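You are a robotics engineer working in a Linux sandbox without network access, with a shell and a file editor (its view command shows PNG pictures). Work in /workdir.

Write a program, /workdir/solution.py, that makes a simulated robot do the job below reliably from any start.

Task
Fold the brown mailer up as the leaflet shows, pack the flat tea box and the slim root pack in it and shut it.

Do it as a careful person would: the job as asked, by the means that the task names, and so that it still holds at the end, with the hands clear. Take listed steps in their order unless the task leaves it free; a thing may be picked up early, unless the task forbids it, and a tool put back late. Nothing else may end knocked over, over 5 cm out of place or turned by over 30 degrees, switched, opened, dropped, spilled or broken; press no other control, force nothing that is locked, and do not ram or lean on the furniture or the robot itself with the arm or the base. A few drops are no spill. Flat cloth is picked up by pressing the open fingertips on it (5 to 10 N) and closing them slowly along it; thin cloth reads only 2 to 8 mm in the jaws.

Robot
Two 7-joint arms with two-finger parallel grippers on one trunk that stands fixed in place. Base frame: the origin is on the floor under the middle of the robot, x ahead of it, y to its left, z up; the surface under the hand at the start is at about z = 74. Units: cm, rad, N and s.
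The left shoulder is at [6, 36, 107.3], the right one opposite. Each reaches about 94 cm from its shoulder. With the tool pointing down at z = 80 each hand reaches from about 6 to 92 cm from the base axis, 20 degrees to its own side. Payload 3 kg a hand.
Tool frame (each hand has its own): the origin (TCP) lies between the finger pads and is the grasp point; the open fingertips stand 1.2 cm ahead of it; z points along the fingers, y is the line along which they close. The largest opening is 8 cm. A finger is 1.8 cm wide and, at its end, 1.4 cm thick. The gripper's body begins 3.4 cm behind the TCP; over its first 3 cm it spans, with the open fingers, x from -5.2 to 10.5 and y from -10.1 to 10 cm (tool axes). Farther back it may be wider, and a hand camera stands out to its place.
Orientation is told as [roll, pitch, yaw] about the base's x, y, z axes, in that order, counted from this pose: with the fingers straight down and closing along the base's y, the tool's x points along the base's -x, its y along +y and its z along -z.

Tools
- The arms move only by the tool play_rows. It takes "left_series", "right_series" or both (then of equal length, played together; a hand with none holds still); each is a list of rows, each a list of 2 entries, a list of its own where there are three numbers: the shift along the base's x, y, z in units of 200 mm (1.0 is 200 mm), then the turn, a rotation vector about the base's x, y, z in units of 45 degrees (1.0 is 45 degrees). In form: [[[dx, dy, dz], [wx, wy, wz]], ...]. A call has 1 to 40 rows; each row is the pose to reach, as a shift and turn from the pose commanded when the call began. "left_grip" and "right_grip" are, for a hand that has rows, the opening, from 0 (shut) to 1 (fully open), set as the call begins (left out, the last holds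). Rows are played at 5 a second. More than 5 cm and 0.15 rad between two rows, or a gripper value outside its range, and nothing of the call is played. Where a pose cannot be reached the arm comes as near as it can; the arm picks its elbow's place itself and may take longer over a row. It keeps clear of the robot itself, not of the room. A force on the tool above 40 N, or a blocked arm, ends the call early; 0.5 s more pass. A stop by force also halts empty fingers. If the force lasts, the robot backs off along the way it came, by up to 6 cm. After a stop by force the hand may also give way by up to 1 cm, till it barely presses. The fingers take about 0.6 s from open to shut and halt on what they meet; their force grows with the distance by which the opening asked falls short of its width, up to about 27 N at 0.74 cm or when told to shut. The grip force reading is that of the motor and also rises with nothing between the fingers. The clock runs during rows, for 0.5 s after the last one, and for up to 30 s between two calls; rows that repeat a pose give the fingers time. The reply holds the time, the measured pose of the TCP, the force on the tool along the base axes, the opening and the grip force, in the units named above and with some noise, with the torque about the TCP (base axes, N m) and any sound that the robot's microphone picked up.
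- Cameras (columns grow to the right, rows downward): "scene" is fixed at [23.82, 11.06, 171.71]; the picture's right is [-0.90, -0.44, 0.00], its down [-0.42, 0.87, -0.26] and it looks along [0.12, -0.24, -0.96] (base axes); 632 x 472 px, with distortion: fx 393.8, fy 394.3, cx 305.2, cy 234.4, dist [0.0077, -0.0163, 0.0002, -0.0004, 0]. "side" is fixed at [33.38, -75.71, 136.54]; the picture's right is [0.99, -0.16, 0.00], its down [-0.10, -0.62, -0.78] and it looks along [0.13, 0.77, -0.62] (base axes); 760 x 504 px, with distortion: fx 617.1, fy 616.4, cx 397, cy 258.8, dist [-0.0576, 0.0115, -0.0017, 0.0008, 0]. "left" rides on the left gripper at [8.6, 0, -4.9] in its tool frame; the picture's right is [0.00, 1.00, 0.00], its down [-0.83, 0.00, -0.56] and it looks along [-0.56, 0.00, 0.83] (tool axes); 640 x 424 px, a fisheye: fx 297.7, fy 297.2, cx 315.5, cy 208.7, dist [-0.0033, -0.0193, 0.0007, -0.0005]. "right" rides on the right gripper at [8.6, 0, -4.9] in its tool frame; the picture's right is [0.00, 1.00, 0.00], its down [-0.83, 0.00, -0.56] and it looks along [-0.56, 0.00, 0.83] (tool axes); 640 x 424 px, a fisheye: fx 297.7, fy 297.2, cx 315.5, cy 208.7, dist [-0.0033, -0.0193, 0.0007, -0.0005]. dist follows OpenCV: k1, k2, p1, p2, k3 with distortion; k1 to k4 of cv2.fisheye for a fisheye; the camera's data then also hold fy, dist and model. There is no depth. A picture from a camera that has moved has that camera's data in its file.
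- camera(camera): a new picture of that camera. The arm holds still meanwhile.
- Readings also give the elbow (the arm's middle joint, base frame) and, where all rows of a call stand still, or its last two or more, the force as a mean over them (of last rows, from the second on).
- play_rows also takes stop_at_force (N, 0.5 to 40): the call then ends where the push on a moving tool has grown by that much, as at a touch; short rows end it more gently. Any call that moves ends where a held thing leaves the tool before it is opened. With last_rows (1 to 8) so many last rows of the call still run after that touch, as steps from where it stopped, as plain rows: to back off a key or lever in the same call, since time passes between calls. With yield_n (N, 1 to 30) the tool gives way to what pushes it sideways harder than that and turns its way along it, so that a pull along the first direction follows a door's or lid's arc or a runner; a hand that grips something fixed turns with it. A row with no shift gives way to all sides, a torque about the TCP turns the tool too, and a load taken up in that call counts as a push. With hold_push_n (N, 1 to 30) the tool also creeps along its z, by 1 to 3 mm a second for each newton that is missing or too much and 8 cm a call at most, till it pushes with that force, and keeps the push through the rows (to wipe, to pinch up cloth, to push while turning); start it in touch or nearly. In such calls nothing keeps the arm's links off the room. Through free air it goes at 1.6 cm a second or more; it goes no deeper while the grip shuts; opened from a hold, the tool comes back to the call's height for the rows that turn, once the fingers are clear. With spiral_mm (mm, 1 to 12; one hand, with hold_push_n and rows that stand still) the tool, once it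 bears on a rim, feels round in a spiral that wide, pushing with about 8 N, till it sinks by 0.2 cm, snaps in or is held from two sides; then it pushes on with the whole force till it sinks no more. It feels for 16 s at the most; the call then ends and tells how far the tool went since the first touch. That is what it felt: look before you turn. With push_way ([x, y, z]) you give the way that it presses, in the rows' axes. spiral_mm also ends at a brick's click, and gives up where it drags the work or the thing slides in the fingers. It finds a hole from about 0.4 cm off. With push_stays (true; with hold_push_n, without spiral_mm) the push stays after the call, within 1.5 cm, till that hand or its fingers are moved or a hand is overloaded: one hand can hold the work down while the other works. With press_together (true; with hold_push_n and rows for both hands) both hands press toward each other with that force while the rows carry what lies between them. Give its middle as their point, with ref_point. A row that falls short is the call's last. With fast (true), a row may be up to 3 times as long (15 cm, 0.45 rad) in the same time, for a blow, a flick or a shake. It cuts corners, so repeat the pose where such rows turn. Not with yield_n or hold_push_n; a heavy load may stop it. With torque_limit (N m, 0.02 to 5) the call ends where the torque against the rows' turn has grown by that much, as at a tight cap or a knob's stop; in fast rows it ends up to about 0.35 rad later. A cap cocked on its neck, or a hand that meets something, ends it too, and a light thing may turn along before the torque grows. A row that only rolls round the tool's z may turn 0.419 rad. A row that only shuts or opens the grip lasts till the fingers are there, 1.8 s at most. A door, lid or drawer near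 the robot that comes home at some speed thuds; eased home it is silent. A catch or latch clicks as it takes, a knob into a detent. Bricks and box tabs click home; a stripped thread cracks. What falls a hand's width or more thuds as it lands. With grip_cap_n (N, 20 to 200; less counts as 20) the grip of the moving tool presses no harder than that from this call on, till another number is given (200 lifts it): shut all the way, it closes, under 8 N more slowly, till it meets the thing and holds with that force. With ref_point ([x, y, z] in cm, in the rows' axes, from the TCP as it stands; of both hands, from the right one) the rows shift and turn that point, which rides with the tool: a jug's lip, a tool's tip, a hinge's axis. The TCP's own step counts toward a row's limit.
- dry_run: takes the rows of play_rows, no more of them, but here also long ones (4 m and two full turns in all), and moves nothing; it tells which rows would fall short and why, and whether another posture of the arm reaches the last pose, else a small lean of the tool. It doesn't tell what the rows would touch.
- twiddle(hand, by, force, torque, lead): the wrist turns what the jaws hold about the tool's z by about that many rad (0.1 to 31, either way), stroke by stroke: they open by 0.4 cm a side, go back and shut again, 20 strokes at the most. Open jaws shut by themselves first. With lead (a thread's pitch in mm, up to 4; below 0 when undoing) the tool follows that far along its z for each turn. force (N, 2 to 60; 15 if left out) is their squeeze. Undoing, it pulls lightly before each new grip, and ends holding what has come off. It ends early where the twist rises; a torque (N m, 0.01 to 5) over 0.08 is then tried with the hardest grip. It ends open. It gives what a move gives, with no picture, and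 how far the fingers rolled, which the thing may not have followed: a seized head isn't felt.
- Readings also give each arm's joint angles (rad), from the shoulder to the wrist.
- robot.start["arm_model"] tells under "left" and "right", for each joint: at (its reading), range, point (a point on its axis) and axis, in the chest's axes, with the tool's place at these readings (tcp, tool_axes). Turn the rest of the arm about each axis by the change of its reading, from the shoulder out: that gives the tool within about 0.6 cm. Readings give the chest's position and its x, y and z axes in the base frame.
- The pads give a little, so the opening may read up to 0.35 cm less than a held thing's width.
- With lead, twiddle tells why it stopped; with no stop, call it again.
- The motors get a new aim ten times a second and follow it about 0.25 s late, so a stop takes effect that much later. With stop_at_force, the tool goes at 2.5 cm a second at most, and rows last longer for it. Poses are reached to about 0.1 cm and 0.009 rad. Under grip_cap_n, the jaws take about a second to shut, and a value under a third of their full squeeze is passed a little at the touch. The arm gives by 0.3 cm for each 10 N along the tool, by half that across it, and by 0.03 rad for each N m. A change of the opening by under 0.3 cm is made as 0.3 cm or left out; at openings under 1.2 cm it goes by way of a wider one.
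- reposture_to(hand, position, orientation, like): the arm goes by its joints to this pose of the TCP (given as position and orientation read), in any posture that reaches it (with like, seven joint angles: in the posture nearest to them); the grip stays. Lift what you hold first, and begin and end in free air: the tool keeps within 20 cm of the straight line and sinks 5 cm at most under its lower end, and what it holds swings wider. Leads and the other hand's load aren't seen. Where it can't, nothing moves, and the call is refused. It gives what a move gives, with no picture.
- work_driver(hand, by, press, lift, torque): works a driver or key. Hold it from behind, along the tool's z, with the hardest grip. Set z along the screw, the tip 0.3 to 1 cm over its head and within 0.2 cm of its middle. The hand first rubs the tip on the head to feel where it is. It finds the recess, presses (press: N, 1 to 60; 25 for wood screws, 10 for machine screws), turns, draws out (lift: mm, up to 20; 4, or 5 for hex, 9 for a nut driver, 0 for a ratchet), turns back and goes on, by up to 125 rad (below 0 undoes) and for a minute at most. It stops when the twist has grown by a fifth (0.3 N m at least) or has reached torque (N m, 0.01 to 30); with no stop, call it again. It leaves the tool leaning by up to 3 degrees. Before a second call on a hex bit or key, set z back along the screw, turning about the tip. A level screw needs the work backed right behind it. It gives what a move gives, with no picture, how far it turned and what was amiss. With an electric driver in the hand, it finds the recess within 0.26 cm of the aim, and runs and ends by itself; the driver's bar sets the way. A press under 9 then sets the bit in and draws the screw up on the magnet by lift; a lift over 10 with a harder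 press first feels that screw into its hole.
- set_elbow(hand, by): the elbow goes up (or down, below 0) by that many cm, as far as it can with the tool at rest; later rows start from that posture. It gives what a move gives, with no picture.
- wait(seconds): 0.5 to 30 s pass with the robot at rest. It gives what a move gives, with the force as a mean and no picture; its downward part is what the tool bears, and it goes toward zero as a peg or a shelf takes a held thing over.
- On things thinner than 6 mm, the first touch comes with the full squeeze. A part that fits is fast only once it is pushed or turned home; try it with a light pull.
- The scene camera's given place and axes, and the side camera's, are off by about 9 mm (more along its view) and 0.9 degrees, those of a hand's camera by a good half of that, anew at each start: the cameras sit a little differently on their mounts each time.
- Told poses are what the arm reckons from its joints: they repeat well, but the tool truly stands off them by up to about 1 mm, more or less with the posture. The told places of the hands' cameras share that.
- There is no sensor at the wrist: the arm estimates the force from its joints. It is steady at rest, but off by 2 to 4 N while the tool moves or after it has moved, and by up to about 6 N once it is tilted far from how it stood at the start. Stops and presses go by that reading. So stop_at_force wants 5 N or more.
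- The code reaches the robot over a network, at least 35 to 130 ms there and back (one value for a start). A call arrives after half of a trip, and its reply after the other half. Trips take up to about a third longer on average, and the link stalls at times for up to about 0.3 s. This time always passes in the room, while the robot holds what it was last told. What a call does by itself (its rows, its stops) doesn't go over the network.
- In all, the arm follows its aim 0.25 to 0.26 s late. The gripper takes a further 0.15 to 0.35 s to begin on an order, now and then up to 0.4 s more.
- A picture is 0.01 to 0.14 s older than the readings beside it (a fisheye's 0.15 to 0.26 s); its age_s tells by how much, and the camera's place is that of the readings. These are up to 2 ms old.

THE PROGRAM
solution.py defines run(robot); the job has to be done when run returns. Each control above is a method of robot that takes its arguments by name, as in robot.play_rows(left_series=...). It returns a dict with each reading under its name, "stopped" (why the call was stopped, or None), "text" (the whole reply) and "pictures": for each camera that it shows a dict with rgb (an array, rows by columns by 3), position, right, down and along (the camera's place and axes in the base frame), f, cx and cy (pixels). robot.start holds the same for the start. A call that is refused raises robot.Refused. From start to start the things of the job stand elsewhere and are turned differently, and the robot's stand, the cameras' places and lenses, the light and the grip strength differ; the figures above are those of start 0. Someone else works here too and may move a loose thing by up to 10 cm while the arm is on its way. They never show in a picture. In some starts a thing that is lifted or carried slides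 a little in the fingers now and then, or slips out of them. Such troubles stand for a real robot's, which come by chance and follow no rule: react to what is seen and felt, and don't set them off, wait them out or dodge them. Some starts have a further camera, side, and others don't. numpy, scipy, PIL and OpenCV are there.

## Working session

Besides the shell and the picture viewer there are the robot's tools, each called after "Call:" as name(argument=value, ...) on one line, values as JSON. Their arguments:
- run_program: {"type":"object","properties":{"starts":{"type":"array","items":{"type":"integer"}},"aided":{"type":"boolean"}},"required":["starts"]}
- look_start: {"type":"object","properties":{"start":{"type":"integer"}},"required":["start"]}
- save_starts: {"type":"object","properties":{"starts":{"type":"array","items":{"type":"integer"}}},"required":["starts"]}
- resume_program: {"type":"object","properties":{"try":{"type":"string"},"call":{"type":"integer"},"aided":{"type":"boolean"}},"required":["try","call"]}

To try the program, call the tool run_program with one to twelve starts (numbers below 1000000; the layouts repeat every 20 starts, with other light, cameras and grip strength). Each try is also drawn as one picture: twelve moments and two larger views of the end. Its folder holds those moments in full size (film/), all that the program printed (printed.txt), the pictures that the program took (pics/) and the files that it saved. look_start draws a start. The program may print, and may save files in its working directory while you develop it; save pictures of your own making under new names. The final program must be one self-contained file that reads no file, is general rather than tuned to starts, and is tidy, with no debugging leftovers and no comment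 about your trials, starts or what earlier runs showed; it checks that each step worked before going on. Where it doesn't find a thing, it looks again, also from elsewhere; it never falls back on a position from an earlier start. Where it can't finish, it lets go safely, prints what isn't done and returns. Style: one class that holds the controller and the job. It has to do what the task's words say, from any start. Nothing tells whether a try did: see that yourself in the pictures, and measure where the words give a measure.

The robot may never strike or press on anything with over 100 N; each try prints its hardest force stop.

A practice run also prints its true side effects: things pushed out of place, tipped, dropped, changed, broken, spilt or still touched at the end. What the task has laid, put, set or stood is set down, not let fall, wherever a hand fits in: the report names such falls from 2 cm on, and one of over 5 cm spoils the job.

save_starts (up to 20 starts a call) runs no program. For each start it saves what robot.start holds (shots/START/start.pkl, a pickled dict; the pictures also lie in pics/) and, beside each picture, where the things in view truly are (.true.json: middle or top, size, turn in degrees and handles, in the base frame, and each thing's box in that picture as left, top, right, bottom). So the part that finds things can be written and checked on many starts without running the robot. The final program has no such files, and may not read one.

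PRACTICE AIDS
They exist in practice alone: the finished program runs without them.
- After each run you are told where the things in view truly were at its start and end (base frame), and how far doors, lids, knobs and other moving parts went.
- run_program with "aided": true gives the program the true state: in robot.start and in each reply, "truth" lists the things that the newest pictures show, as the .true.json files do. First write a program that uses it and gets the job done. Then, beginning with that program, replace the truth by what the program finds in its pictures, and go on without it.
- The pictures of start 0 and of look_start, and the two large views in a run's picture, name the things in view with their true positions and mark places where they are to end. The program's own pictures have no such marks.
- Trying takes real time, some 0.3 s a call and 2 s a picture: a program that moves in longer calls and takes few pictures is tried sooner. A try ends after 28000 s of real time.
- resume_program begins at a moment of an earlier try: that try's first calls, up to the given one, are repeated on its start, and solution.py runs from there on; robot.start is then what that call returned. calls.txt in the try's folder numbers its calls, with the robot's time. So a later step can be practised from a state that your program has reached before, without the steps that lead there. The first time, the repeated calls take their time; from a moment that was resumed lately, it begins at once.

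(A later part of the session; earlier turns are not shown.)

```bash
cd /workdir && cat src/d_job.py
```

```text
    # ---------------------------------------------------------------- the flat blank

    def survey(self):
        """Finds the blank, sets the cameras right on it and finds the table's edge."""
        for view in self.look_around():
            self.search(view)
            self.fit([view], PLACE)
            if self.in_sight([view]):
                break
        else:
            raise RuntimeError("the mailer is not to be seen")
        views = [self.look(camera) for camera in ("scene", *SIDES)]
        middle = shift(*apply(self.box, [0, 4, 0])) @ turn(z=-90)
        for hand in SIDES:
            for point, camera, lean in (((2, -2, 13), 25, 0), ((3, 0, 25), -10, -15), ((12, -3, 25), -90, 0)):
                self.settle(hand, self.at(hand, point, camera, lean=lean, frame=middle))
                views.append(self.look(hand))
            self.park(hand)
        self.fit(views, PLACE | {(camera, i): 0.8 for camera in ("scene", *SIDES) for i in range(6)}, (20, 14, 9, 5, 3, 3))
        self.bench = self.find_edge(np.max([self.ground(view, "table") for view in views[3:]], 0) > 0.5)
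        self.map_room(views)

    def stage(self, sideways, deepest, yaw=0):
        """A free place for the mailer in easy reach, no deeper on the table than this."""
        depth = np.clip(46 - self.bench[0, 3], 8.5, deepest)
        place = self.bench @ shift(sideways, depth) @ turn(z=yaw)
        inward = [y for y in range(-6, 3) if min(depth, 10) <= depth + y <= deepest]
        return self.clearest(lambda offset: [offset @ place], 16, inward, margin=2)[0]

    def way(self, goal):
        """Places for the mailer from here to the goal, by way of a spot with room to turn it."""
        start = self.box
        change = np.linalg.inv(start) @ goal
        yaws = np.linspace(0, np.degrees(np.arctan2(change[1, 0], change[0, 0])), 10)
        turning = [shift(*(goal - start)[:3, 3] / 2) @ start @ turn(z=yaw) for yaw in yaws]
        return self.clearest(lambda offset: [*np.linspace(start, offset @ turning[0], 4), *offset @ turning[1:-1],
                                             *np.linspace(offset @ turning[-1], goal, 4)], 16, (-2, 0, 2, 4))

    def notch(self, hand, box, play):
        """Where the shut fingers stand on the table in the notch between a back ear and a wing."""
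        level = self.at(hand, (0, 0, 0), -90, frame=self.bench)
        box = box @ np.diag([SIDES[hand], 1, 1, 1])
        normals, offsets = np.array([[0.517, 0.856], [0.774, -0.633]]), np.array([13.5, -0.18])
        reach = np.abs(normals @ box[:3, :2].T @ level[:3, :2]) @ [0.9, 1.4 + AJAR / 2]
        level[:3, 3] = apply(box, [*np.linalg.solve(normals, offsets + reach + play), TIP + 0.09])
        return level

    def slide(self, goal):
        """Cages the blank between the fingers of both hands and slides it to a new place."""
        entry = {hand: self.notch(hand, self.box, 0.7) for hand in SIDES}
        self.move({hand: [shift(z=up) @ entry[hand] for up in (12, 1.2)] for hand in SIDES}, dict.fromkeys(SIDES, AJAR))
        self.move({hand: [entry[hand]] for hand in SIDES}, step=0.3, rest=0.2)
        way = self.way(goal)
        self.move({hand: [self.notch(hand, box, 0.25) for box in way] for hand in SIDES}, step=0.8)
        self.move({hand: [shift(z=24) @ self.aim[hand]] for hand in SIDES})
        self.box = goal

    def bring_to_edge(self):
        """Slides the blank till the rim of its front wall stands out over the table's edge."""
        for _ in range(4):
            place = np.linalg.inv(self.bench) @ self.box
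            if np.abs(apply(place, [[-5, 0, 0], [5, 0, 0]])[:, 1] - 8.5).max() < 0.85:
                return
            self.slide(self.stage(place[0, 3], 8.5))
            self.overview()
        raise RuntimeError("the blank does not come to the table's edge")

    def fold_front(self):
        """Holds the floor down and wedges the overhanging front wall up and well past upright."""
        self.bring_to_edge()
        self.near, self.far = ("right", "left") if apply(self.box, [0, -18, 0])[1] < 0 else ("left", "right")
        hand = self.far

        def finger(place, ahead):
            return self.at(hand, (-4.6, place[0] - 4.66, place[1]), 90, ahead, tool=(0.9, 0, TIP))

        def wedge(angle, ahead, under=1.8, gap=0.0):
            return finger((5.68 + gap) * unit(180 - angle) + under * unit(ahead - 90), ahead)

        def arc(angle):
            return finger(4.3 * unit(180 - angle) + [0, 0.15], np.interp(angle, [60, 120], [31, 35]))

        upright = self.at(hand, (-3, -13, 11), 60, 20)
        self.settle(hand, upright, shift(z=6) @ wedge(0, 22, gap=0.5), grip=0)
        self.press_down(self.near, self.at(self.near, (-0.5, 1.4, 1.8), -90, -34))
        for ahead in (28, 25, 22, 20):
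            trial = self.series(hand, [wedge(0, ahead, -1, 0.7), wedge(0, ahead, gap=0.7)])
            if not self.robot.dry_run(**{f"{hand}_series": trial}).get(f"{hand} hand would fall short"):
                break
        self.go(hand, wedge(0, ahead, -2, 0.4))
        self.go(hand, wedge(0, ahead, gap=0.4), wedge(0, ahead), step=0.6)
        self.go(hand, *[wedge(angle, np.interp(angle, [20, 60], [ahead, 31])) for angle in range(4, 57, 4)])
        self.note("wedged", hand)
        self.go(hand, *[arc(angle) for angle in range(64, 143, 6)], rest=4)
        self.note(f"front {ahead}", hand)
        self.go(hand, *[arc(angle) for angle in range(130, 59, -10)], shift(z=4) @ arc(60), upright)
        self.back_off(self.near, 10)
        self.park(self.near)

    def wall_grip(self, hand, angle, lean=20, height=3.9, frame=None):
        """The pinch on the front wall by which the mailer is held."""
        y, z = height * unit(180 - angle)
        return self.at(hand, (4.5, y - 4.66, z + 0.15), 0, 90 - angle, lean, frame=frame)

    def take_hold(self, hand, grip, opening=2.6):
        self.approach(hand, grip @ shift(z=-6), grip=opening)
        self.go(hand, grip, step=1.5)
        self.pinch(hand)

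    def hold_front(self, hand):
        """Takes the front wall by its rim, leaning well out of the other hand's way."""
        self.take_hold(hand, self.wall_grip(hand, 89, 35, 4.7), 2.2)

    def chain(self, tilt, lift, front, back, lid, tuck):
        """The pinches on front wall and tuck flap for a tilted and lifted floor and these folds."""
        root = np.array([-4.66, 0.15 + lift])
        headings = np.cumsum([tilt, back, lid, tuck])
        start, end = root + 3 * unit(180 - front + tilt), root + unit(headings) @ [9.32, 5.68, 8.97, 3]
        return {self.far: self.at(self.far, (2.5, *start), 0, 90 - front + tilt),
                self.near: self.at(self.near, (1.5, *end), 0, headings[-1] - 90)}

    def bend(self, hands, shapes, rest=0.4):
        poses = [self.chain(*shape) for a, b in zip(shapes, shapes[1:])
                 for shape in np.linspace(a, b, int(np.abs(np.subtract(a, b)).max() / 6) + 2)[1:]]
        self.move({hand: [pose[hand] for pose in poses] for hand in hands}, rest=rest)
        self.check_pinch(*hands)

    def crease_lid(self):
        """Lifts the blank by its front wall, hands its tuck flap to the other hand and creases flap and lid.

        The flap is first bent the wrong way, so that the blank buckles at the lid and not at the back wall.
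        """
        sign = SIDES[self.near]
        across = self.stage(-8 * sign, 20, -84 * sign - np.degrees(np.arcsin(self.bench[0, 0])))
        standing, offered = (0, 0, self.state["front"], 0, 0, 0), (15.5, 16, 50.5, 0, 0, 0)
        creased, laid = (35, 8, 88, -7, -95, 128), (0, 0.1, 78, 10, -16, 92)
        self.take_hold(self.far, self.chain(*standing)[self.far], 4)
        self.bend([self.far], [standing, (0, 14, 75, 0, 0, 0)], 0)
        self.box = across
        try:
            self.go(self.far, self.chain(5, 14, 70, 0, 0, 0)[self.far], self.chain(18, 16, 53, 0, 0, 0)[self.far])
            grip = self.chain(*offered)[self.near]
            self.settle(self.near, grip @ shift(z=-7))
            self.note("offer", "scene", self.near)
            self.go(self.near, grip, step=1.5)
            self.pinch(self.near)
            self.bend(SIDES, [offered, (25, 16, 55, 0, 0, -18), (45, 12, 85, -2, -20, -20), (70, 8, 112, -4, -45, -22),
                              (68, 8, 108, -5, -62, 10), (50, 8, 95, -7, -77, 62), creased], 4)
            self.note("creased", "scene")
            self.state.update(lid=-28, tuck=65)
            self.bend(SIDES, [creased, (10, 3, 75, 0, -30, 100), laid])
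        except RuntimeError:
            bearer = self.far if self.width(self.far) > 0.1 else self.near
            self.withdraw(OTHER[bearer])
            self.go(bearer, self.chain(*laid)[bearer], step=1)
            raise
        self.let_go(self.far, 3, 6)
        return laid

    def fold_back(self):
        """Holds the floor down and drives the back wall up by the creased lid and its flap."""
        if self.state["tuck"] < 45:
            shape = self.crease_lid()
        else:
            tilt = np.degrees(np.arcsin(self.frames()["floor"][2, 1]))
            back, lid = self.state["back"], self.state["lid"]
            shape = tilt, 0, 70, back, lid, 82 - tilt - back - lid
            self.take_hold(self.near, self.chain(*shape)[self.near], 8)
        self.press_down(self.far, self.at(self.far, (0, -1.3, 1.8), -90, 22))
        rising = [(0, 0, 70, *folds) for folds in ((20, -32, 85), (50, -65, 80), (90, -90, 65), (120, -105, 55))
                  if folds[0] > shape[3]]
        driven, tucked = (0, 0, 70, 143, -113, 45), (0, 0, 70, 90, -125, 105)
        self.bend([self.near], [shape, *rising, driven], 4)
        self.note("driven", "scene")
        self.bend([self.near], [driven, tucked], 3)
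        self.bend([self.near], [tucked, (0, 0, 70, 80, -70, 70)])
        self.let_go(self.near, 4, 8)
        self.rise(self.far, 10)

    def turn_square(self):
        """Takes the mailer by its front wall and turns it, lid away, to where both hands can work."""
        way = self.way(self.stage(0, 21.5))
        self.take_hold(self.far, self.wall_grip(self.far, 85), 3)
        self.go(self.far, *[self.wall_grip(self.far, 88, frame=box) for box in way], step=1, rest=0.4)
        self.check_pinch(self.far)
        self.box = way[-1]
        self.state["front"] = 88
        self.measure([self.look("scene"), self.look(self.near)], {})

    # ---------------------------------------------------------------- the side walls

    def fold_ear(self, hand, end):
        """Sweeps the front (-1) or back (1) ear round to well past square with the shut fingers."""
        def finger(angle, out=0.0, wide=0.0):
            radius = np.interp(angle, [0, 45, 90, 140], [3.2, 2.7, 2.8, 3.3])
            x, y = radius * unit(-angle) + (0.15 + 1.4 * abs(unit(angle)[0])) * unit(90 - angle)
            place = 7.48 + x + out, end * (y + wide + (4.71 if end < 0 else 5.06)), np.interp(angle, [0, 45], [2, 2.7])
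            ahead = np.interp(angle, [0, 30, 60, 100], [10, 22, 20, 3] if end > 0 else [-10, -4, 0, 0])
            lean = np.interp(angle, [35, 60, 90, 120], [28, 22, 12, 5]) if end > 0 else 7
            return self.at(hand, place, 0, ahead, lean, tool=(-0.9, 0, TIP))

        self.go(hand, shift(z=9) @ finger(0, 3, 1.6), grip=0)
        self.go(hand, finger(0, 3, 1.6), finger(0, 0, 1.6), *map(finger, (0, 15, 30, 45, *range(60, 151, 10))), step=2, rest=3)
        self.note("ear", hand)
        self.go(hand, *map(finger, (120, 105, 90, 70)), finger(70, 3), rest=0.4)
        self.note("rest", hand)
        self.state[f"{hand} {'front' if end < 0 else 'back'} ear"] = 82

    def scoop(self, hand, x, z, lean, opening, frame=None):
        """The pose with the tip of the outer finger at this place beside the side wall."""
        return self.at(hand, (x, 0, z), -90, lean=lean, tool=(0, -opening / 2, TIP), frame=frame)

    def crease_wall(self, hand, pivot):
        """Tips the mailer so that the side wall's end leaves the table, pinches it and swings the wall up."""
        holder, box = OTHER[hand], self.box
        hold = np.linalg.inv(box) @ self.aim[holder]
        hinge = shift(-SIDES[hand] * pivot)

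        def scoop(x, z, lean=50):
            return self.scoop(hand, x, z, lean, 5, np.eye(4))

        def pinched(*folds):
            x, z = unit(np.cumsum(folds)) @ [5.69, 0.69, 3.9]
            return self.at(hand, (7.84 + x, 0, 0.15 + z), -90, lean=90 - sum(folds), frame=np.eye(4))

        def both(stages, grip=None, sink=0.0, **options):
            frames = [box @ hinge @ turn(y=-SIDES[hand] * tip * 440 / (20 + pivot)) @ np.linalg.inv(hinge) for _, tip in stages]
            self.move({hand: [frame @ pose for frame, (pose, _) in zip(frames, stages)],
                       holder: [frame @ shift(z=-sink) @ hold for frame in frames]}, grip and {hand: grip}, **options)

        self.go(hand, shift(z=8) @ self.aim[hand], box @ scoop(23, 9, 38), grip=5)
        both([(scoop(23, 5, 42), 0.5), (scoop(22, -1.5), 1)])
        self.note("tipped", hand)
        both([(scoop(18.3, -1.3), 1), (scoop(16.9, 0.9), 0.9), (scoop(16.2, 2.5), 0.75)], step=1, rest=0.2)
        both([(pinched(5, 22, 13), 0.75)], 0.9, step=0.5, rest=0.6)
        self.pinch(hand)
        self.check_pinch(holder)
        both([(pinched(12, 28, 15), 0)], step=1, rest=0.2)
        self.note("hem", hand)
        both([(pinched(*folds), 0) for folds in ((22, 24, 12), (35, 18, 10), (50, 12, 8), (70, 5, 5), (91, -3, 0))],
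             sink=0.3, step=0.7, rest=4)
        self.note("up", hand)
        both([(pinched(70, 5, 3), 0), (pinched(50, 10, 5), 0)], rest=0.2)
        self.let_go(hand, 4, 4.5)
        self.note("rest", hand, "scene")

    def stand_back_wall(self, hand):
        """Draws the sagging back wall upright by its ear; the other hand then bears on both long walls."""
        holder = OTHER[hand]

        def finger(*place):
            return self.at(hand, place, 0, lean=5, tool=(0, 0, TIP))

        def span(y, z, ahead):
            return self.at(holder, (5.8, y, z), 0, ahead, 33, tool=(0.9, 0, TIP))

        self.go(hand, finger(13, 2, 14), finger(7.8, 4.2, 12), finger(7.8, 4.2, 6.3), grip=0)
        self.go(hand, finger(7.8, 4.2, 5.6), finger(7.4, 2.8, 5.5), finger(7.4, 1.7, 5.4), finger(7.4, 2.15, 5.5), step=0.3)
        self.note("drag", hand, "scene")
        self.go(holder, self.wall_grip(holder, 83))
        self.let_go(holder, 2, 4)
        self.settle(holder, span(-0.8, 7, 5), grip=8)
        self.go(holder, span(-0.8, 5.8, 5), span(0, 5.8, 5), span(0, 5.15, 1.2), step=0.2, rest=0.4)
        self.go(hand, finger(7.4, 2.4, 7), finger(7.4, 2.6, 12))
        self.note("span", hand, "scene")

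    def roll_wall(self, hand):
        """Rolls the side wall over the ears with the open fingers and comes down astride it."""
        self.settle(hand, self.scoop(hand, 23, 12, 25, 5), self.scoop(hand, 24, 3.2, 30, 5), grip=5)
        sweep = (19.5, 3.2, 33), (14.8, 3.6, 38), (12.3, 3.95, 38), (10.3, 3.95, 38), (9.05, 3.2, 38)
        self.go(hand, *[self.scoop(hand, *place, 5) for place in sweep], step=1, rest=0.2)
        self.note("over", hand)
        if self.force(hand) > 18:
            raise RuntimeError("the wall does not roll")
        descent = (8.25, 3.8, 38), (8.1, 3.2, 16), (8.1, 2.2, 6)
        self.go(hand, *[self.scoop(hand, *place, 4) for place in descent], grip=4, step=0.5, rest=0.2)
        self.note("down", hand)

    def behind_lid(self, hand, slope, out=0.0, x=3.0):
        """The pose of shut fingers that push the open lid: by its end while it lies low, else on its back."""
        by_end = slope < 60
        y, z = (9.15 + out) * unit(slope) if by_end else 7 * unit(slope) + 0.15 * unit(slope - 90)
        ahead = np.interp(slope, [70, 115], [-25, 0])
        return self.at(hand, (x, 4.7 + y, 5.83 + z), -90, ahead, 6 * (x - 3), tool=(0.9, 0, TIP - 2 * by_end))

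    def square_up(self, hand):
        """Sets the front wall upright and props the back wall by the lid, while the other hand has the side wall."""
        self.withdraw(hand)
        self.hold_front(hand)
        self.let_go(hand, 2.2)
        self.park(hand)
        self.approach(hand, self.behind_lid(hand, 5, 3.3, 5), grip=0)
        self.go(hand, self.behind_lid(hand, 5, -0.1, 5), step=0.3, rest=0.4)
        self.note("square", hand, "scene")

    def latch_wall(self, hand):
        """Draws the rolled wall's layers together and pushes its tab home with the palm."""
        holder = OTHER[hand]

        def bear(opening, z, x=8.0, lean=0):
            pose = self.scoop(hand, x, z, lean, max(opening, 1))
            self.move({hand: [pose], holder: [self.aim[holder]]}, {hand: opening}, step=0.3, rest=0.6)
            self.note(f"{opening} {z} {self.width(hand)} {self.pose(hand)[2, 3]}", hand)

        def close():
            bear(0, 2)
            if self.width(hand) > 1.2:
                bear(0, 2, lean=12)  # lifts the inner layer, whose tab drags on the floor
            bear(0.8, 2)

        self.clicked = False
        bear(2.2, 1.9)
        bear(1.5, 1.9)
        bear(1.5, 2, 8.2)
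        for tries in range(3):
            close()
            if tries == 1:
                self.square_up(holder)
            bear(0.8, 0.75)
            if self.clicked:
                break
        bear(2, 1.6, 8.3)
        bear(2, 0.7, 8.3)
        self.let_go(hand, 4, 8)

    def flatten_top(self, hand):
        """Presses a locked wall's top level with the palm."""
        self.approach(hand, self.scoop(hand, 9, 2.2, 0, 3), grip=3)
        self.go(hand, self.scoop(hand, 9, 0.7, 0, 3), step=0.3, rest=0.6)
        self.note("flat", hand)
        self.back_off(hand, 8)

    def lock_side(self, hand):
        """Folds a side's ears in and its wall over them, while the other hand holds the mailer."""
        holder, raised = OTHER[hand], self.state[f"{hand} outer"]
        sagging = hand == self.near and raised < 75
        if sagging:
            self.turn_square()
        else:
            self.hold_front(holder)
        if raised < 25:
            for end in (-1, 1):
                self.fold_ear(hand, end)
            self.crease_wall(hand, 20 if sagging else 8)
        if sagging:
            self.stand_back_wall(hand)
        self.roll_wall(hand)
        self.latch_wall(hand)
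        self.withdraw(holder)
        self.park(hand)
        if raised < 75 and not self.clicked:
            raise RuntimeError("the tab did not click home")
        if hand == self.far:
            self.flatten_top(holder)

    # ---------------------------------------------------------------- packing and shutting

    def locate(self, name):
        """The pose of a thing's top, if it lies free on the table."""
        for view in self.look_around():
            if (place := self.find_good(view, name)) is not None:
                return place
        return None

    def look_inside(self, name):
        """The pose of a thing's top, if it is in the mailer."""
        self.park(*SIDES)
        views = []
        for hand in SIDES:
            self.approach(hand, self.at(hand, (-1, 0, 16), 0, nod=-20))
            views.append(self.look(hand))
            self.park(hand)
        self.measure([*views, self.look("scene")], {})
        return self.track(views, name, [self.box @ shift(x, 0, z) @ turn(z=end + yaw) for x in (-4, 0, 4)
                                        for z in (2, 3.7, 5.5, 7.5) for end in (0, 180) for yaw in range(-20, 21, 10)])

    def hand_for(self, place):
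        return "right" if (np.linalg.inv(self.box) @ place)[0, 3] > 0 else "left"

    def make_room(self):
        """Slides the mailer off from whatever lies close beside it."""
        goal = self.clearest(lambda offset: [offset @ self.box], 8, [0], margin=12)[0]
        hand = self.hand_for(goal)
        self.hold_front(hand)
        self.go(hand, self.wall_grip(hand, 89, 35, 4.7, goal), step=0.5, rest=0.4)
        self.let_go(hand, 2.2)
        self.box = goal
        self.overview()

    def grasp(self, hand, place):
        """The grasp across a thing, and its nod: close to the shoulder the hand has to lean away from it."""
        reach = place[:3, 3] - [6, -36 * SIDES[hand], place[2, 3]]
        yaw = np.degrees(np.arctan2(place[1, 0], place[0, 0]))
        level = turn(z=85 * SIDES[hand] + wrap(yaw - 85 * SIDES[hand], 180))
        distance = np.linalg.norm(reach)
        roll, nod, _ = np.cross([0, 0, 1], reach / distance) @ level[:3, :3] * np.clip(4 * (33 - distance), 0, 22)
        return shift(*place[:2, 3], HEIGHT + 2.05 + abs(nod) / 80) @ level @ turn(np.clip(roll, -7, 7), nod) @ DOWN, -nod

    def hinders(self, place):
        """Whether the mailer is in the way of a gripper that takes a thing from here."""
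        grasp, _ = self.grasp(self.hand_for(place), place)
        points = apply(np.linalg.inv(grasp), np.concatenate(self.rims())[:, 0, 0])
        return (np.abs(points - [2.6, 0, -10]) < [8.2, 10.5, 7.5]).all(1).any()

    def grip_gently(self, hand, name, grasp):
        self.go(hand, grasp, step=0.3, stop_at_force=10)
        self.go(hand, grip=0, rest=1.6, grip_cap_n=20)
        return abs(self.width(hand) - GOODS[name][1]) < 0.6

    def pick_up(self, hand, name, place):
        """Looks at a thing from close by and grips it across its middle; gives its pose and the hand's nod."""
        self.settle(hand, shift(z=10) @ self.grasp(hand, place)[0])
        view = self.look(hand)
        if (seen := self.find_good(view, name)) is None or np.abs(seen - place)[:3, 3].max() > 3:
            raise RuntimeError("it has been moved")
        place = seen
        face = self.faces[name] = self.patch(view, name, place)
        grasp, nod = self.grasp(hand, place)
        self.settle(hand, shift(z=10) @ grasp, shift(z=2.2) @ grasp, step=1.5)
        view = self.look(hand)
        if (seen := self.track([view], name, [place])) is None or np.abs(seen - place).max() > 1.5:
            raise RuntimeError("it has been moved")
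        closer = self.patch(view, name, place)
        self.faces[name] = np.where(closer[..., 1:] < face[..., 1:] - 0.3, closer, face)  # glare is bluer than print
        if not self.grip_gently(hand, name, grasp):
            raise RuntimeError("it is not between the fingers")
        return place, nod

    def carry_in(self, name, place, level):
        """Sets a thing down in the mailer, allowing for how far it has slid in the fingers."""
        hand = self.hand_for(place)
        place, nod = self.pick_up(hand, name, place)
        grasp = self.aim[hand]
        top = np.linalg.inv(grasp) @ place
        goal = self.at(hand, (0, 0.1, grasp[2, 3] - HEIGHT + 1.85 + 0.25 * level), 0, nod=nod)
        self.go(hand, shift(z=8) @ grasp, self.at(hand, (15, 0, 10.3), 0, nod=nod), shift(z=6) @ goal, rest=0.4, laden=True)
        if (seen := self.track([self.look(hand)], name, [self.pose(hand) @ top])) is not None:
            slid = (np.linalg.inv(self.pose(hand) @ top) @ seen)[0, 3]
            if abs(slid) > 0.5:
                goal = goal @ top @ shift(-slid) @ np.linalg.inv(top)
        self.go(hand, shift(z=5) @ goal, goal, step=0.5, rest=0.2, laden=True)
        self.note(f"low {self.width(hand)}", hand)
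        self.go(hand, grip=self.width(hand) + 0.6, rest=1)
        self.rise(hand, 8, step=1)

    def lift_out(self, hand, name, y):
        """Takes a thing that leans on a side wall and lays it on the table again; False if none leans there."""
        def fingers(x, z):
            return self.at(hand, (x, y, z), 0)

        self.approach(hand, fingers(7.4, 11))
        if not self.grip_gently(hand, name, fingers(7.4, 7.4)):
            return False
        self.go(hand, fingers(7.4, 17), fingers(24, 17), fingers(24, 11), step=1.5)
        self.go(hand, fingers(24, 2.1), step=0.3, stop_at_force=10)
        self.note("laid", hand)
        self.let_go(hand, 8)
        return True

    def pack(self, name, level):
        """Lays a thing into the mailer, on this many others, and sees that it lies there."""
        place = self.locate(name)
        if place is None or self.hinders(place):
            self.make_room()
            place = self.locate(name)
        if place is not None:
            self.carry_in(name, place, level)
        if name not in self.faces or (place := self.look_inside(name)) is None:
            raise RuntimeError("it is not to be seen")
        x, y = (np.linalg.inv(self.box) @ place)[:2, 3]
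        if abs(x) > 1.2 and self.lift_out(self.hand_for(place), name, y):
            raise RuntimeError("it was caught on a wall")

    def fold_wing(self, hand):
        """Pinches a wing, rolls it up while bowing the lid down, and pushes it well past square."""
        def lid(slope):
            return self.box @ shift(0, 4.7, 5.83) @ turn(x=slope)

        def pinched(angle, slope, nod=0, offset=(0, 0)):
            x, z = 3.7 * unit(angle) + offset
            return self.at(hand, (6.7 + x, 5.2, z), -90, lean=90 - angle, nod=nod, frame=lid(slope))

        def pushed(angle, lean, opening=4, slope=-39, nod=20):
            x, z = 3 * unit(angle) + 0.15 * unit(angle - 90)
            return self.at(hand, (6.7 + x, 5, z), -90, lean=lean, nod=nod, tool=(0.9, -opening / 2, TIP), frame=lid(slope))

        self.hold_front(OTHER[hand])
        self.settle(hand, pinched(55, 6, 0, (7, 8)), grip=5)
        self.go(hand, pinched(50, 6, 0, (6, -1.8)), pinched(45, 6, 0, (0.5, -1.8)), step=2)
        self.go(hand, pinched(45, 3), grip=0, rest=1.2, grip_cap_n=200)
        self.check_pinch(hand)
        self.go(hand, pinched(60, 0, 5), pinched(80, 0, 10), pinched(95, -10, 15), pinched(105, -25, 20),
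                pinched(108, -38, 20), step=1, rest=0.2)
        self.go(hand, pushed(108, -18, 2), grip=2, rest=0.6)
        self.go(hand, pushed(110, 0), grip=4, rest=0.4)
        self.go(hand, pushed(120, 15), pushed(135, 20), pushed(148, 20), step=0.3, rest=4)
        self.note("wing", hand)
        self.go(hand, pushed(130, 20), pushed(130, 20, 4, -20, 10), pushed(120, 20, 4, 0, 0), pushed(100, 20, 4, 12, 0),
                pushed(70, 20, 4, 10, 0), step=1, rest=0.2)
        self.back_off(hand, 6)
        self.note("rest", hand)
        self.let_go(OTHER[hand], 2.2)
        self.park(hand)

    def hold_rim(self, hand):
        """Holds the mailer down by a side wall's top, clear of the lid."""
        def rim(z):
            return self.at(hand, (7.8, -0.8, z), 0, lean=52, tool=(0.9, 0, TIP))

        self.approach(hand, rim(7), grip=4)
        self.note("overrim", hand)
        self.go(hand, rim(5.45), step=0.3, rest=0.2)
        self.note("rim", hand)

    def raise_lid(self):
        """Lifts the lid by its end and pushes it well past upright."""
        hand = self.near
        lifter = partial(self.behind_lid, hand)
        self.hold_rim(self.far)
        self.approach(hand, lifter(5, 3.3), grip=0)
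        self.go(hand, *map(lifter, (*range(5, 111, 15), 120, 128, 135)), step=1, rest=4)
        self.note("flip", hand, "scene")
        self.go(hand, lifter(120), lifter(105), lifter(95), lifter(95) @ shift(z=-6), step=1)
        self.note("rest", hand, "scene")
        self.rise(self.far, 2)
        self.park(hand)

    def tuck_in(self, hand):
        """With one finger on the lid and one on its flap, curls the flap in and lowers the lid."""
        def straddle(slope, tuck, on_lid, on_tuck, behind=0.0):
            corner = np.array([4.68 + behind, 5.83]) + 8.97 * unit(180 - slope)
            rear = corner + on_lid * unit(-slope) + 0.15 * unit(90 - slope)
            front = corner + on_tuck * unit(180 - slope + tuck) + 0.15 * unit(90 - slope + tuck)
            ahead = np.degrees(np.arctan2(*(rear - front)[::-1]))
            pose = self.at(hand, (2.5, *(rear + front) / 2), 0, ahead, 10, tool=(0.9, 0, TIP))
            return pose, np.linalg.norm(rear - front)

        pose, opening = straddle(66, 72, 2.3, 3)
        self.approach(hand, straddle(66, 72, 2.3, 3, 1.8)[0] @ shift(z=-4), grip=opening + 1)
        self.note("above", hand, OTHER[hand])
        self.go(hand, pose, step=1, rest=0.2)
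        self.note("66", hand, OTHER[hand])
        for stage in ((56, 80, 2.4, 3), (50, 95, 2.6, 2.9), (46, 106, 2.8, 2.8), (42, 115, 3.1, 2.7),
                      (33, 117, 3.6, 2.6), (24, 112, 3.9, 2.3), (15, 104, 3.9, 1.3), (7, 96, 4.2, 0.2),
                      (-1.5, 88, 4.2, -0.7)):
            pose, opening = straddle(*stage)
            self.go(hand, pose, grip=opening, step=0.4, rest=0.4)
            self.note(f"{stage[0]}", hand, "scene")
        self.rise(hand, 2, step=0.3)

    def press_lid(self, hand):
        def finger(z):
            return self.at(hand, (1, -2.5, z), 0, lean=10, tool=(0.9, 0, TIP))

        self.go(hand, finger(8), grip=0, rest=0.6)
        self.go(hand, finger(5.4), step=0.2, rest=1)
        self.note("pressed", hand)
        self.go(hand, finger(8), step=0.3)

    def shut(self):
        self.hold_rim(self.far)
        self.tuck_in(self.near)
        self.press_lid(self.near)
        self.rise(self.far, 2)
        self.park(self.near)
```

```bash
cd /workdir && cat src/e_top.py; cat mk.py; cat dev/t2.py
```

```text
    # ---------------------------------------------------------------- the job

    def steps(self):
        """The job in the leaflet's order: each step's name, action, the folds it leaves and their tolerance."""
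        yield "find the mailer", self.survey, {}, 0
        yield "stand the front wall up", self.fold_front, {"front": 80}, 15
        yield "fold the back wall and the tuck flap", self.fold_back, {"back": 75, "lid": -72, "tuck": 70}, 20
        for side in (self.near, self.far):
            folds = {f"{side} {panel}": 90 for panel in ("front ear", "back ear", "outer", "top", "inner")}
            yield f"lock the {side} wall", partial(self.lock_side, side), folds | {"front": 88, "back": 88}, 25
        for level, name in enumerate(GOODS):
            yield f"pack the {name}", partial(self.pack, name, level), {}, 0
        for side in SIDES:
            yield f"fold the {side} wing", partial(self.fold_wing, side), {f"{side} wing": 94}, 12
        yield "raise the lid", self.raise_lid, {"lid": 12}, 20
        yield "shut the lid", self.shut, {"lid": 90, "tuck": 90}, 10

    def attempt(self, name, action):
        try:
            action()
        except (RuntimeError, self.robot.Refused) as trouble:
            print(f"{name}: {trouble}")
            self.note("trouble", "scene")
            return False
        return True

    def withdraw(self, hand):
        """Lets go of whatever the hand holds and backs away from it."""
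        self.aim[hand] = self.pose(hand)
        if self.aim[hand][2, 3] < HEIGHT + 25:
            if self.width(hand) > 0.1:
                self.go(hand, grip=max(self.width(hand) + 0.6, 2.4), rest=0.8)
            self.back_off(hand, 8, step=1)

    def see_through(self, name, action, folds, tolerance):
        """Does a step, again if need be, till the pictures show its folds."""
        for _ in range(5):
            done = self.attempt(name, action)
            if not done:
                for hand in SIDES:
                    self.attempt("let go", partial(self.withdraw, hand))
            if self.bench is None or not self.attempt(name, partial(self.overview, folds)):
                return False
            if done and all(abs(self.state[fold] - angle) < tolerance for fold, angle in folds.items()):
                return True
        return False

    def run(self):
        steps = self.steps()
        for step in steps:
            if not self.see_through(*step):
                print("Not done:", ", ".join(name for name, *_ in (step, *steps)))
                return
        print("The mailer is folded, packed and shut.")


def run(robot):
    MailerPacker(robot).run()
#!/usr/bin/env python3
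"""mk.py [trial.py [RUN tag N]] : no args = final program"""
import sys,glob,re
s=''.join(open(f).read() for f in sorted(glob.glob('/workdir/src/*.py')))
a=sys.argv[1:]
if a:
    s+=open('/workdir/dev/debug.py').read()+open(a[0]).read()
    s+='\nKEPT=%r\nN0=%s\n'%((open(min(glob.glob(f'/workdir/runs/{a[1]}*/**/keep_{a[2]}.pkl',recursive=True),key=len),'rb').read(),a[3]) if len(a)>1 else (None,0))
else: s=re.sub(r'(?m)^ *self\.note\(.*\n','',s)
open('/workdir/solution.py','w').write(s); compile(s,'s','exec')
def trial(d):
    d.tries=3
    d.rest_of_job()
```

```bash
cd /workdir && cat dev/debug.py; cat dev/t5.py; cat dev/t9.py; cat dev/ed.py; cat dev/off.py; cat dev/nt; cat dev/lg.py; cat dev/pc.py; ls runs | tail -20; nproc
```

```text
import pickle, traceback, builtins
def print(*a, loud=False):
    with open('notes.txt', 'a') as f: builtins.print(*a, file=f)
    if loud or not (str(a[0])[0].isdigit() or str(a[0]).startswith(('KEEP', '  >>'))): builtins.print(*a)
np.set_printoptions(precision=2, suppress=True, linewidth=200)
class Spy:
    def __init__(s, r): s.r = r; s.log = []; s.start = r.start; s.Refused = r.Refused; s.truth = {}; s.n = 0
    def __getattr__(s, k):
        def f(**a):
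            if s.n > 1100: raise ValueError('too many calls')
            o = getattr(s.r, k)(**a); s.n += 1
            for t in o.get('truth') or []: s.truth[t['name'].replace('brown mailer ', '')] = t
            if 'left_joint angles' in o and k != 'dry_run':
                s.log.append({'n': s.n, **{q: v for q, v in o.items() if q not in ('pictures', 'truth', 'text')}})
                e = [l[:150] for l in o['text'].split('\n') if not l.startswith(('left_', 'right_', 'chest', 't:', 'left joints', 'right joints')) and 'as much as was asked' not in l and 'stops so far' not in l]
                if e: print('  >>', s.n, o['t'], e)
            return o
        return f
AB = {'front wall': 'f', 'back wall': 'b', 'lid': 'l', 'tuck flap': 't'}
for _s in SIDES:
    for _k, _a in (('front ear', 'fe'), ('back ear', 'be'), ('outer wall', 'o'), ('wall top', 'p'), ('inner wall', 'i'), ('lid wing', 'w')): AB[f'{_s} {_k}'] = _s[0].upper() + _a
class Debug(MailerPacker):
    quiet = ()
    def __init__(s, robot):
        super().__init__(Spy(robot)); s.shown = {}
    def note(s, tag, *cams):
        if s.quiet is True or tag in s.quiet: return
        for c in cams: s.robot.camera(camera=c)
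        T, s.robot.truth = s.robot.truth, {}
        out = f"{s.robot.n} {tag}"; m = T.get('brown mailer')
        if m:
            e = apply(np.linalg.inv(s.box), m['centre']); out += f" e({e[0]:.2f},{e[1]:.2f},{wrap(m['yaw']-s.state['yaw']):.1f})" + (f" tilt{m['tilt']}" if m['tilt'] else '')
        for wall, key in (('back wall', 'back'), ('front wall', 'front')):
            kids = [k for k in T if k.endswith(key + ' ear')]
            if m and wall not in T and kids:
                st = {**s.state, 'x': m['centre'][0], 'y': m['centre'][1], 'yaw': m['yaw'], kids[0]: T[kids[0]]['now']}
                T[wall] = {'now': min(range(40, 110), key=lambda b: np.linalg.norm(apply(s.frames({**st, key: b})[kids[0]], [-2.75, 2.0, 0]) - T[kids[0]]['centre']))}
        for k, a in AB.items():
            if k in T and abs(T[k]['now'] - s.shown.get(k, 0)) > 1.5: s.shown[k] = T[k]['now']; out += f" {a}{T[k]['now']:.0f}"
        for k in ('flat tea box', 'slim root pack'):
            if k in T and s.__dict__.get('faces'):
                g = apply(np.linalg.inv(s.box), T[k]['centre'])
                if np.abs(g - s.shown.get(k, 0)).max() > 0.25: s.shown[k] = g; out += f" {k[5:8]}({g[0]:.1f},{g[1]:.1f},{g[2]:.1f},{wrap(T[k]['yaw']-s.state['yaw'],180):.0f},t{T[k].get('tilt')})"
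        for h in SIDES:
            F = s.box[:3, :3].T @ s.reading[h + '_contact_force']
            if np.linalg.norm(F) > 6.5: out += f" F{h[0]}({F[0]:.0f},{F[1]:.0f},{F[2]:.0f})"
        print(out)
    def true_box(s):
        s.robot.camera(camera='scene'); s.robot.camera(camera='left'); m=s.robot.truth['brown mailer']; s.state.update(x=m['centre'][0],y=m['centre'][1],yaw=m['yaw'])
    def see_through(s,name,action,*a):
        n=[0]
        def act():
            n[0]+=1
            if n[0]>getattr(s,'tries',9) +3*('pack' in name): raise ValueError('no retry '+name)
            action()
        return super().see_through(name,act,*a)
    def rest_of_job(s):
        for i,st in enumerate(s.steps()):
            if i==getattr(s,'done',0)-1 and getattr(s,'redo',0): s.overview(st[2]); s.redo=0; s.keep(str(i))
            if i<getattr(s,'done',0): continue
            if not s.see_through(*st): print('FAILED',st[0]); return
            s.done=i+1; s.keep(str(i))
        print('ALL DONE')
    def keep(s, tag=''):
        print('KEEP', tag, s.robot.n, s.reading['t'])
        pickle.dump({k: v for k, v in s.__dict__.items() if k not in ('robot', 'rim', 'reading')}, open(f'keep_{tag}.pkl', 'wb'))
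def run(robot):
    if KEPT: robot.start = {**robot.start, **robot.wait(seconds=0.5)}
    d = Debug(robot)
    if KEPT: d.__dict__.update(pickle.loads(KEPT)); d.robot.n = N0 + 1; d.aim = {h: d.pose(h) for h in SIDES}
    try: trial(d)
    except Exception: print("EXC", [f"{f.name}:{f.lineno}" for f in traceback.extract_tb(__import__("sys").exc_info()[2])[2:]], traceback.format_exc().split("\n")[-2][:200])
    pickle.dump(d.robot.log, open('log.pkl', 'wb'))
def trial(d):
    d.shut()
def trial(d):
    d.tries=2
    d.overview(list(d.steps())[d.done][2])
    d.rest_of_job()
import os; os.chdir('/workdir')
A,B,C,D,F=['src/'+f for f in ('a_head.py','b_motion.py','c_vision.py','d_job.py','e_top.py')]
def where(f,a): return next((g for g in (f,A,B,C,D,F) if a in open(g).read()),f)
def sub(f,a,b,n=1):
    f=where(f,a); s=open(f).read()
    if s.count(a)==n or (n==0 and a in s): open(f,'w').write(s.replace(a,b))
    else: print('EDIT FAILED',f,s.count(a),a[:80])
def cut(f,a,b,new):
    f=where(f,a); s=open(f).read()
    try: i=s.index(a); j=s.index(b,i+1) if b else len(s)
    except ValueError: open('/tmp/failed_cut.txt','w').write(new); return print('CUT FAILED',a,b)
    open(f,'w').write(s[:i]+new+s[j:])
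import sys,time,glob,os; sys.path.insert(0,'/workdir/dev')
from geo import pickle,truth,Image,loadpic
exec(''.join(open(f).read() for f in sorted(glob.glob('/workdir/src/*.py'))))
np.set_printoptions(precision=2,suppress=True,linewidth=200)
class Stub:
    Refused=KeyError
    def __init__(s,n): s.start=pickle.load(open(f'/workdir/shots/{n%20}/start.pkl','rb'))
def load(run,tag=None):
    r=glob.glob(f'/workdir/runs/{run}')[0]; p=MailerPacker(Stub(int(r.split('start')[1])))
    if tag: p.__dict__.update(pickle.load(open(f'{r}/keep_{tag}.pkl','rb')))
    p.pic=lambda n:(lambda f:p.digest(f[:-4].split('_')[-1],loadpic(f)))(glob.glob(f'{r}/pics/{n:03d}_*.png')[0])
    p.nums=sorted({int(os.path.basename(f).split('_')[0]) for f in glob.glob(f'{r}/pics/*.png')})[1:]
    return p
def show(ims,n=2):
    ims=[np.uint8(np.clip(i,0,255)) for i in ims]; ims=[np.dstack([i]*3) if i.ndim==2 else i for i in ims]
    h=max(i.shape[0] for i in ims); w=max(i.shape[1] for i in ims)
    M=np.zeros((h*((len(ims)+n-1)//n),w*min(n,len(ims)),3),np.uint8)
    for k,i in enumerate(ims): M[k//n*h:k//n*h+i.shape[0],k%n*w:k%n*w+i.shape[1]]=i
    Image.fromarray(M).save('/workdir/v/m.png')
def overlay(p,v):
    im=np.array(v['rgb']).copy()
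    for r in p.rims(): cv2.polylines(im,[np.rint(p.project(v,r[:,:,0].mean(1))*8).astype(np.int32,order='C')],True,(0,0,255),1,cv2.LINE_AA,3)
    return im
def bycall(run,keep):
    p=load(run); r='/workdir/runs/'+run; p.__dict__.update(pickle.load(open(f'/workdir/runs/{keep[0]}/keep_{keep[1]}.pkl','rb')))
    cams=[int(c[0]) for c in map(str.split,open(r+'/calls.txt')) if c[3]=='camera']; P=dict(zip(cams[::-1],sorted({int(os.path.basename(f).split('_')[0]) for f in glob.glob(f'{r}/pics/*.png')}-{0})[::-1]))
    p.at_call=lambda n:p.pic(P[max(k for k in P if k<=n)]); p.cams=cams; p.log={o['n']:o for o in pickle.load(open(r+'/log.pkl','rb'))}; return p
MailerPacker.note=lambda s,*a:None
#!/bin/bash
# nt RUN [from-regex [n]] : notes without the e(...) column
sed -E 's/ e\(-?0\.[0-3][0-9],-?0\.[0-3][0-9],-?[01]\.[0-9]\)//; s/; the commanded pose.*//; s/  +/ /g' $(ls -d /workdir/runs/$1* | head -1)/notes.txt | grep -m1 -A${3:-999} -E "${2:-.}" | cut -c1-160
"""lg.py RUN a b [tag]: readings in the box frame"""
import sys,glob,pickle,numpy as np
np.set_printoptions(precision=1,suppress=True,linewidth=200)
r=min(glob.glob(f'/workdir/runs/{sys.argv[1]}*'),key=len)
for o in pickle.load(open(r+'/log.pkl','rb')):
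    if int(sys.argv[2])<=o['n']<=int(sys.argv[3]):
        print(o['n'],o['t'],*[f"{h[0]} {np.array(o[h+'_position'])} F{np.array(o[h+'_contact_force']).round()} T{np.array(o[h+'_ft_torque'])} w{o[h+'_width']} g{o[h+'_grasp_force']}" for h in ('left','right')])
"""pc.py RUN call[:l,t,r,b] ... : montage of pictures by call number"""
import sys,glob,os,subprocess
r=min(glob.glob('/workdir/runs/'+sys.argv[1]+'*'),key=len)
cams=[int(c[0]) for c in map(str.split,open(r+'/calls.txt')) if c[3]=='camera']
pics=sorted(os.path.basename(f)[:-4] for f in glob.glob(r+'/pics/*.png') if not os.path.basename(f).startswith('000'))
P=dict(zip(cams[::-1],pics[::-1]))
def f(a):
    n,*c=a.split(':'); n=max(k for k in P if k<=int(n)); return ':'.join([P[n],*c])
subprocess.run(['python3','/workdir/dev/mont.py',sys.argv[1],*map(f,sys.argv[2:])])
071_start9
072_start3
073_start3
074_start19
075_start19
076_start19
077_start19
078_start1
078_start10
078_start12
078_start16
078_start4
078_start9
079_start1
079_start10
079_start3
079_start4
079_start6
079_start9
080_start1
2
```

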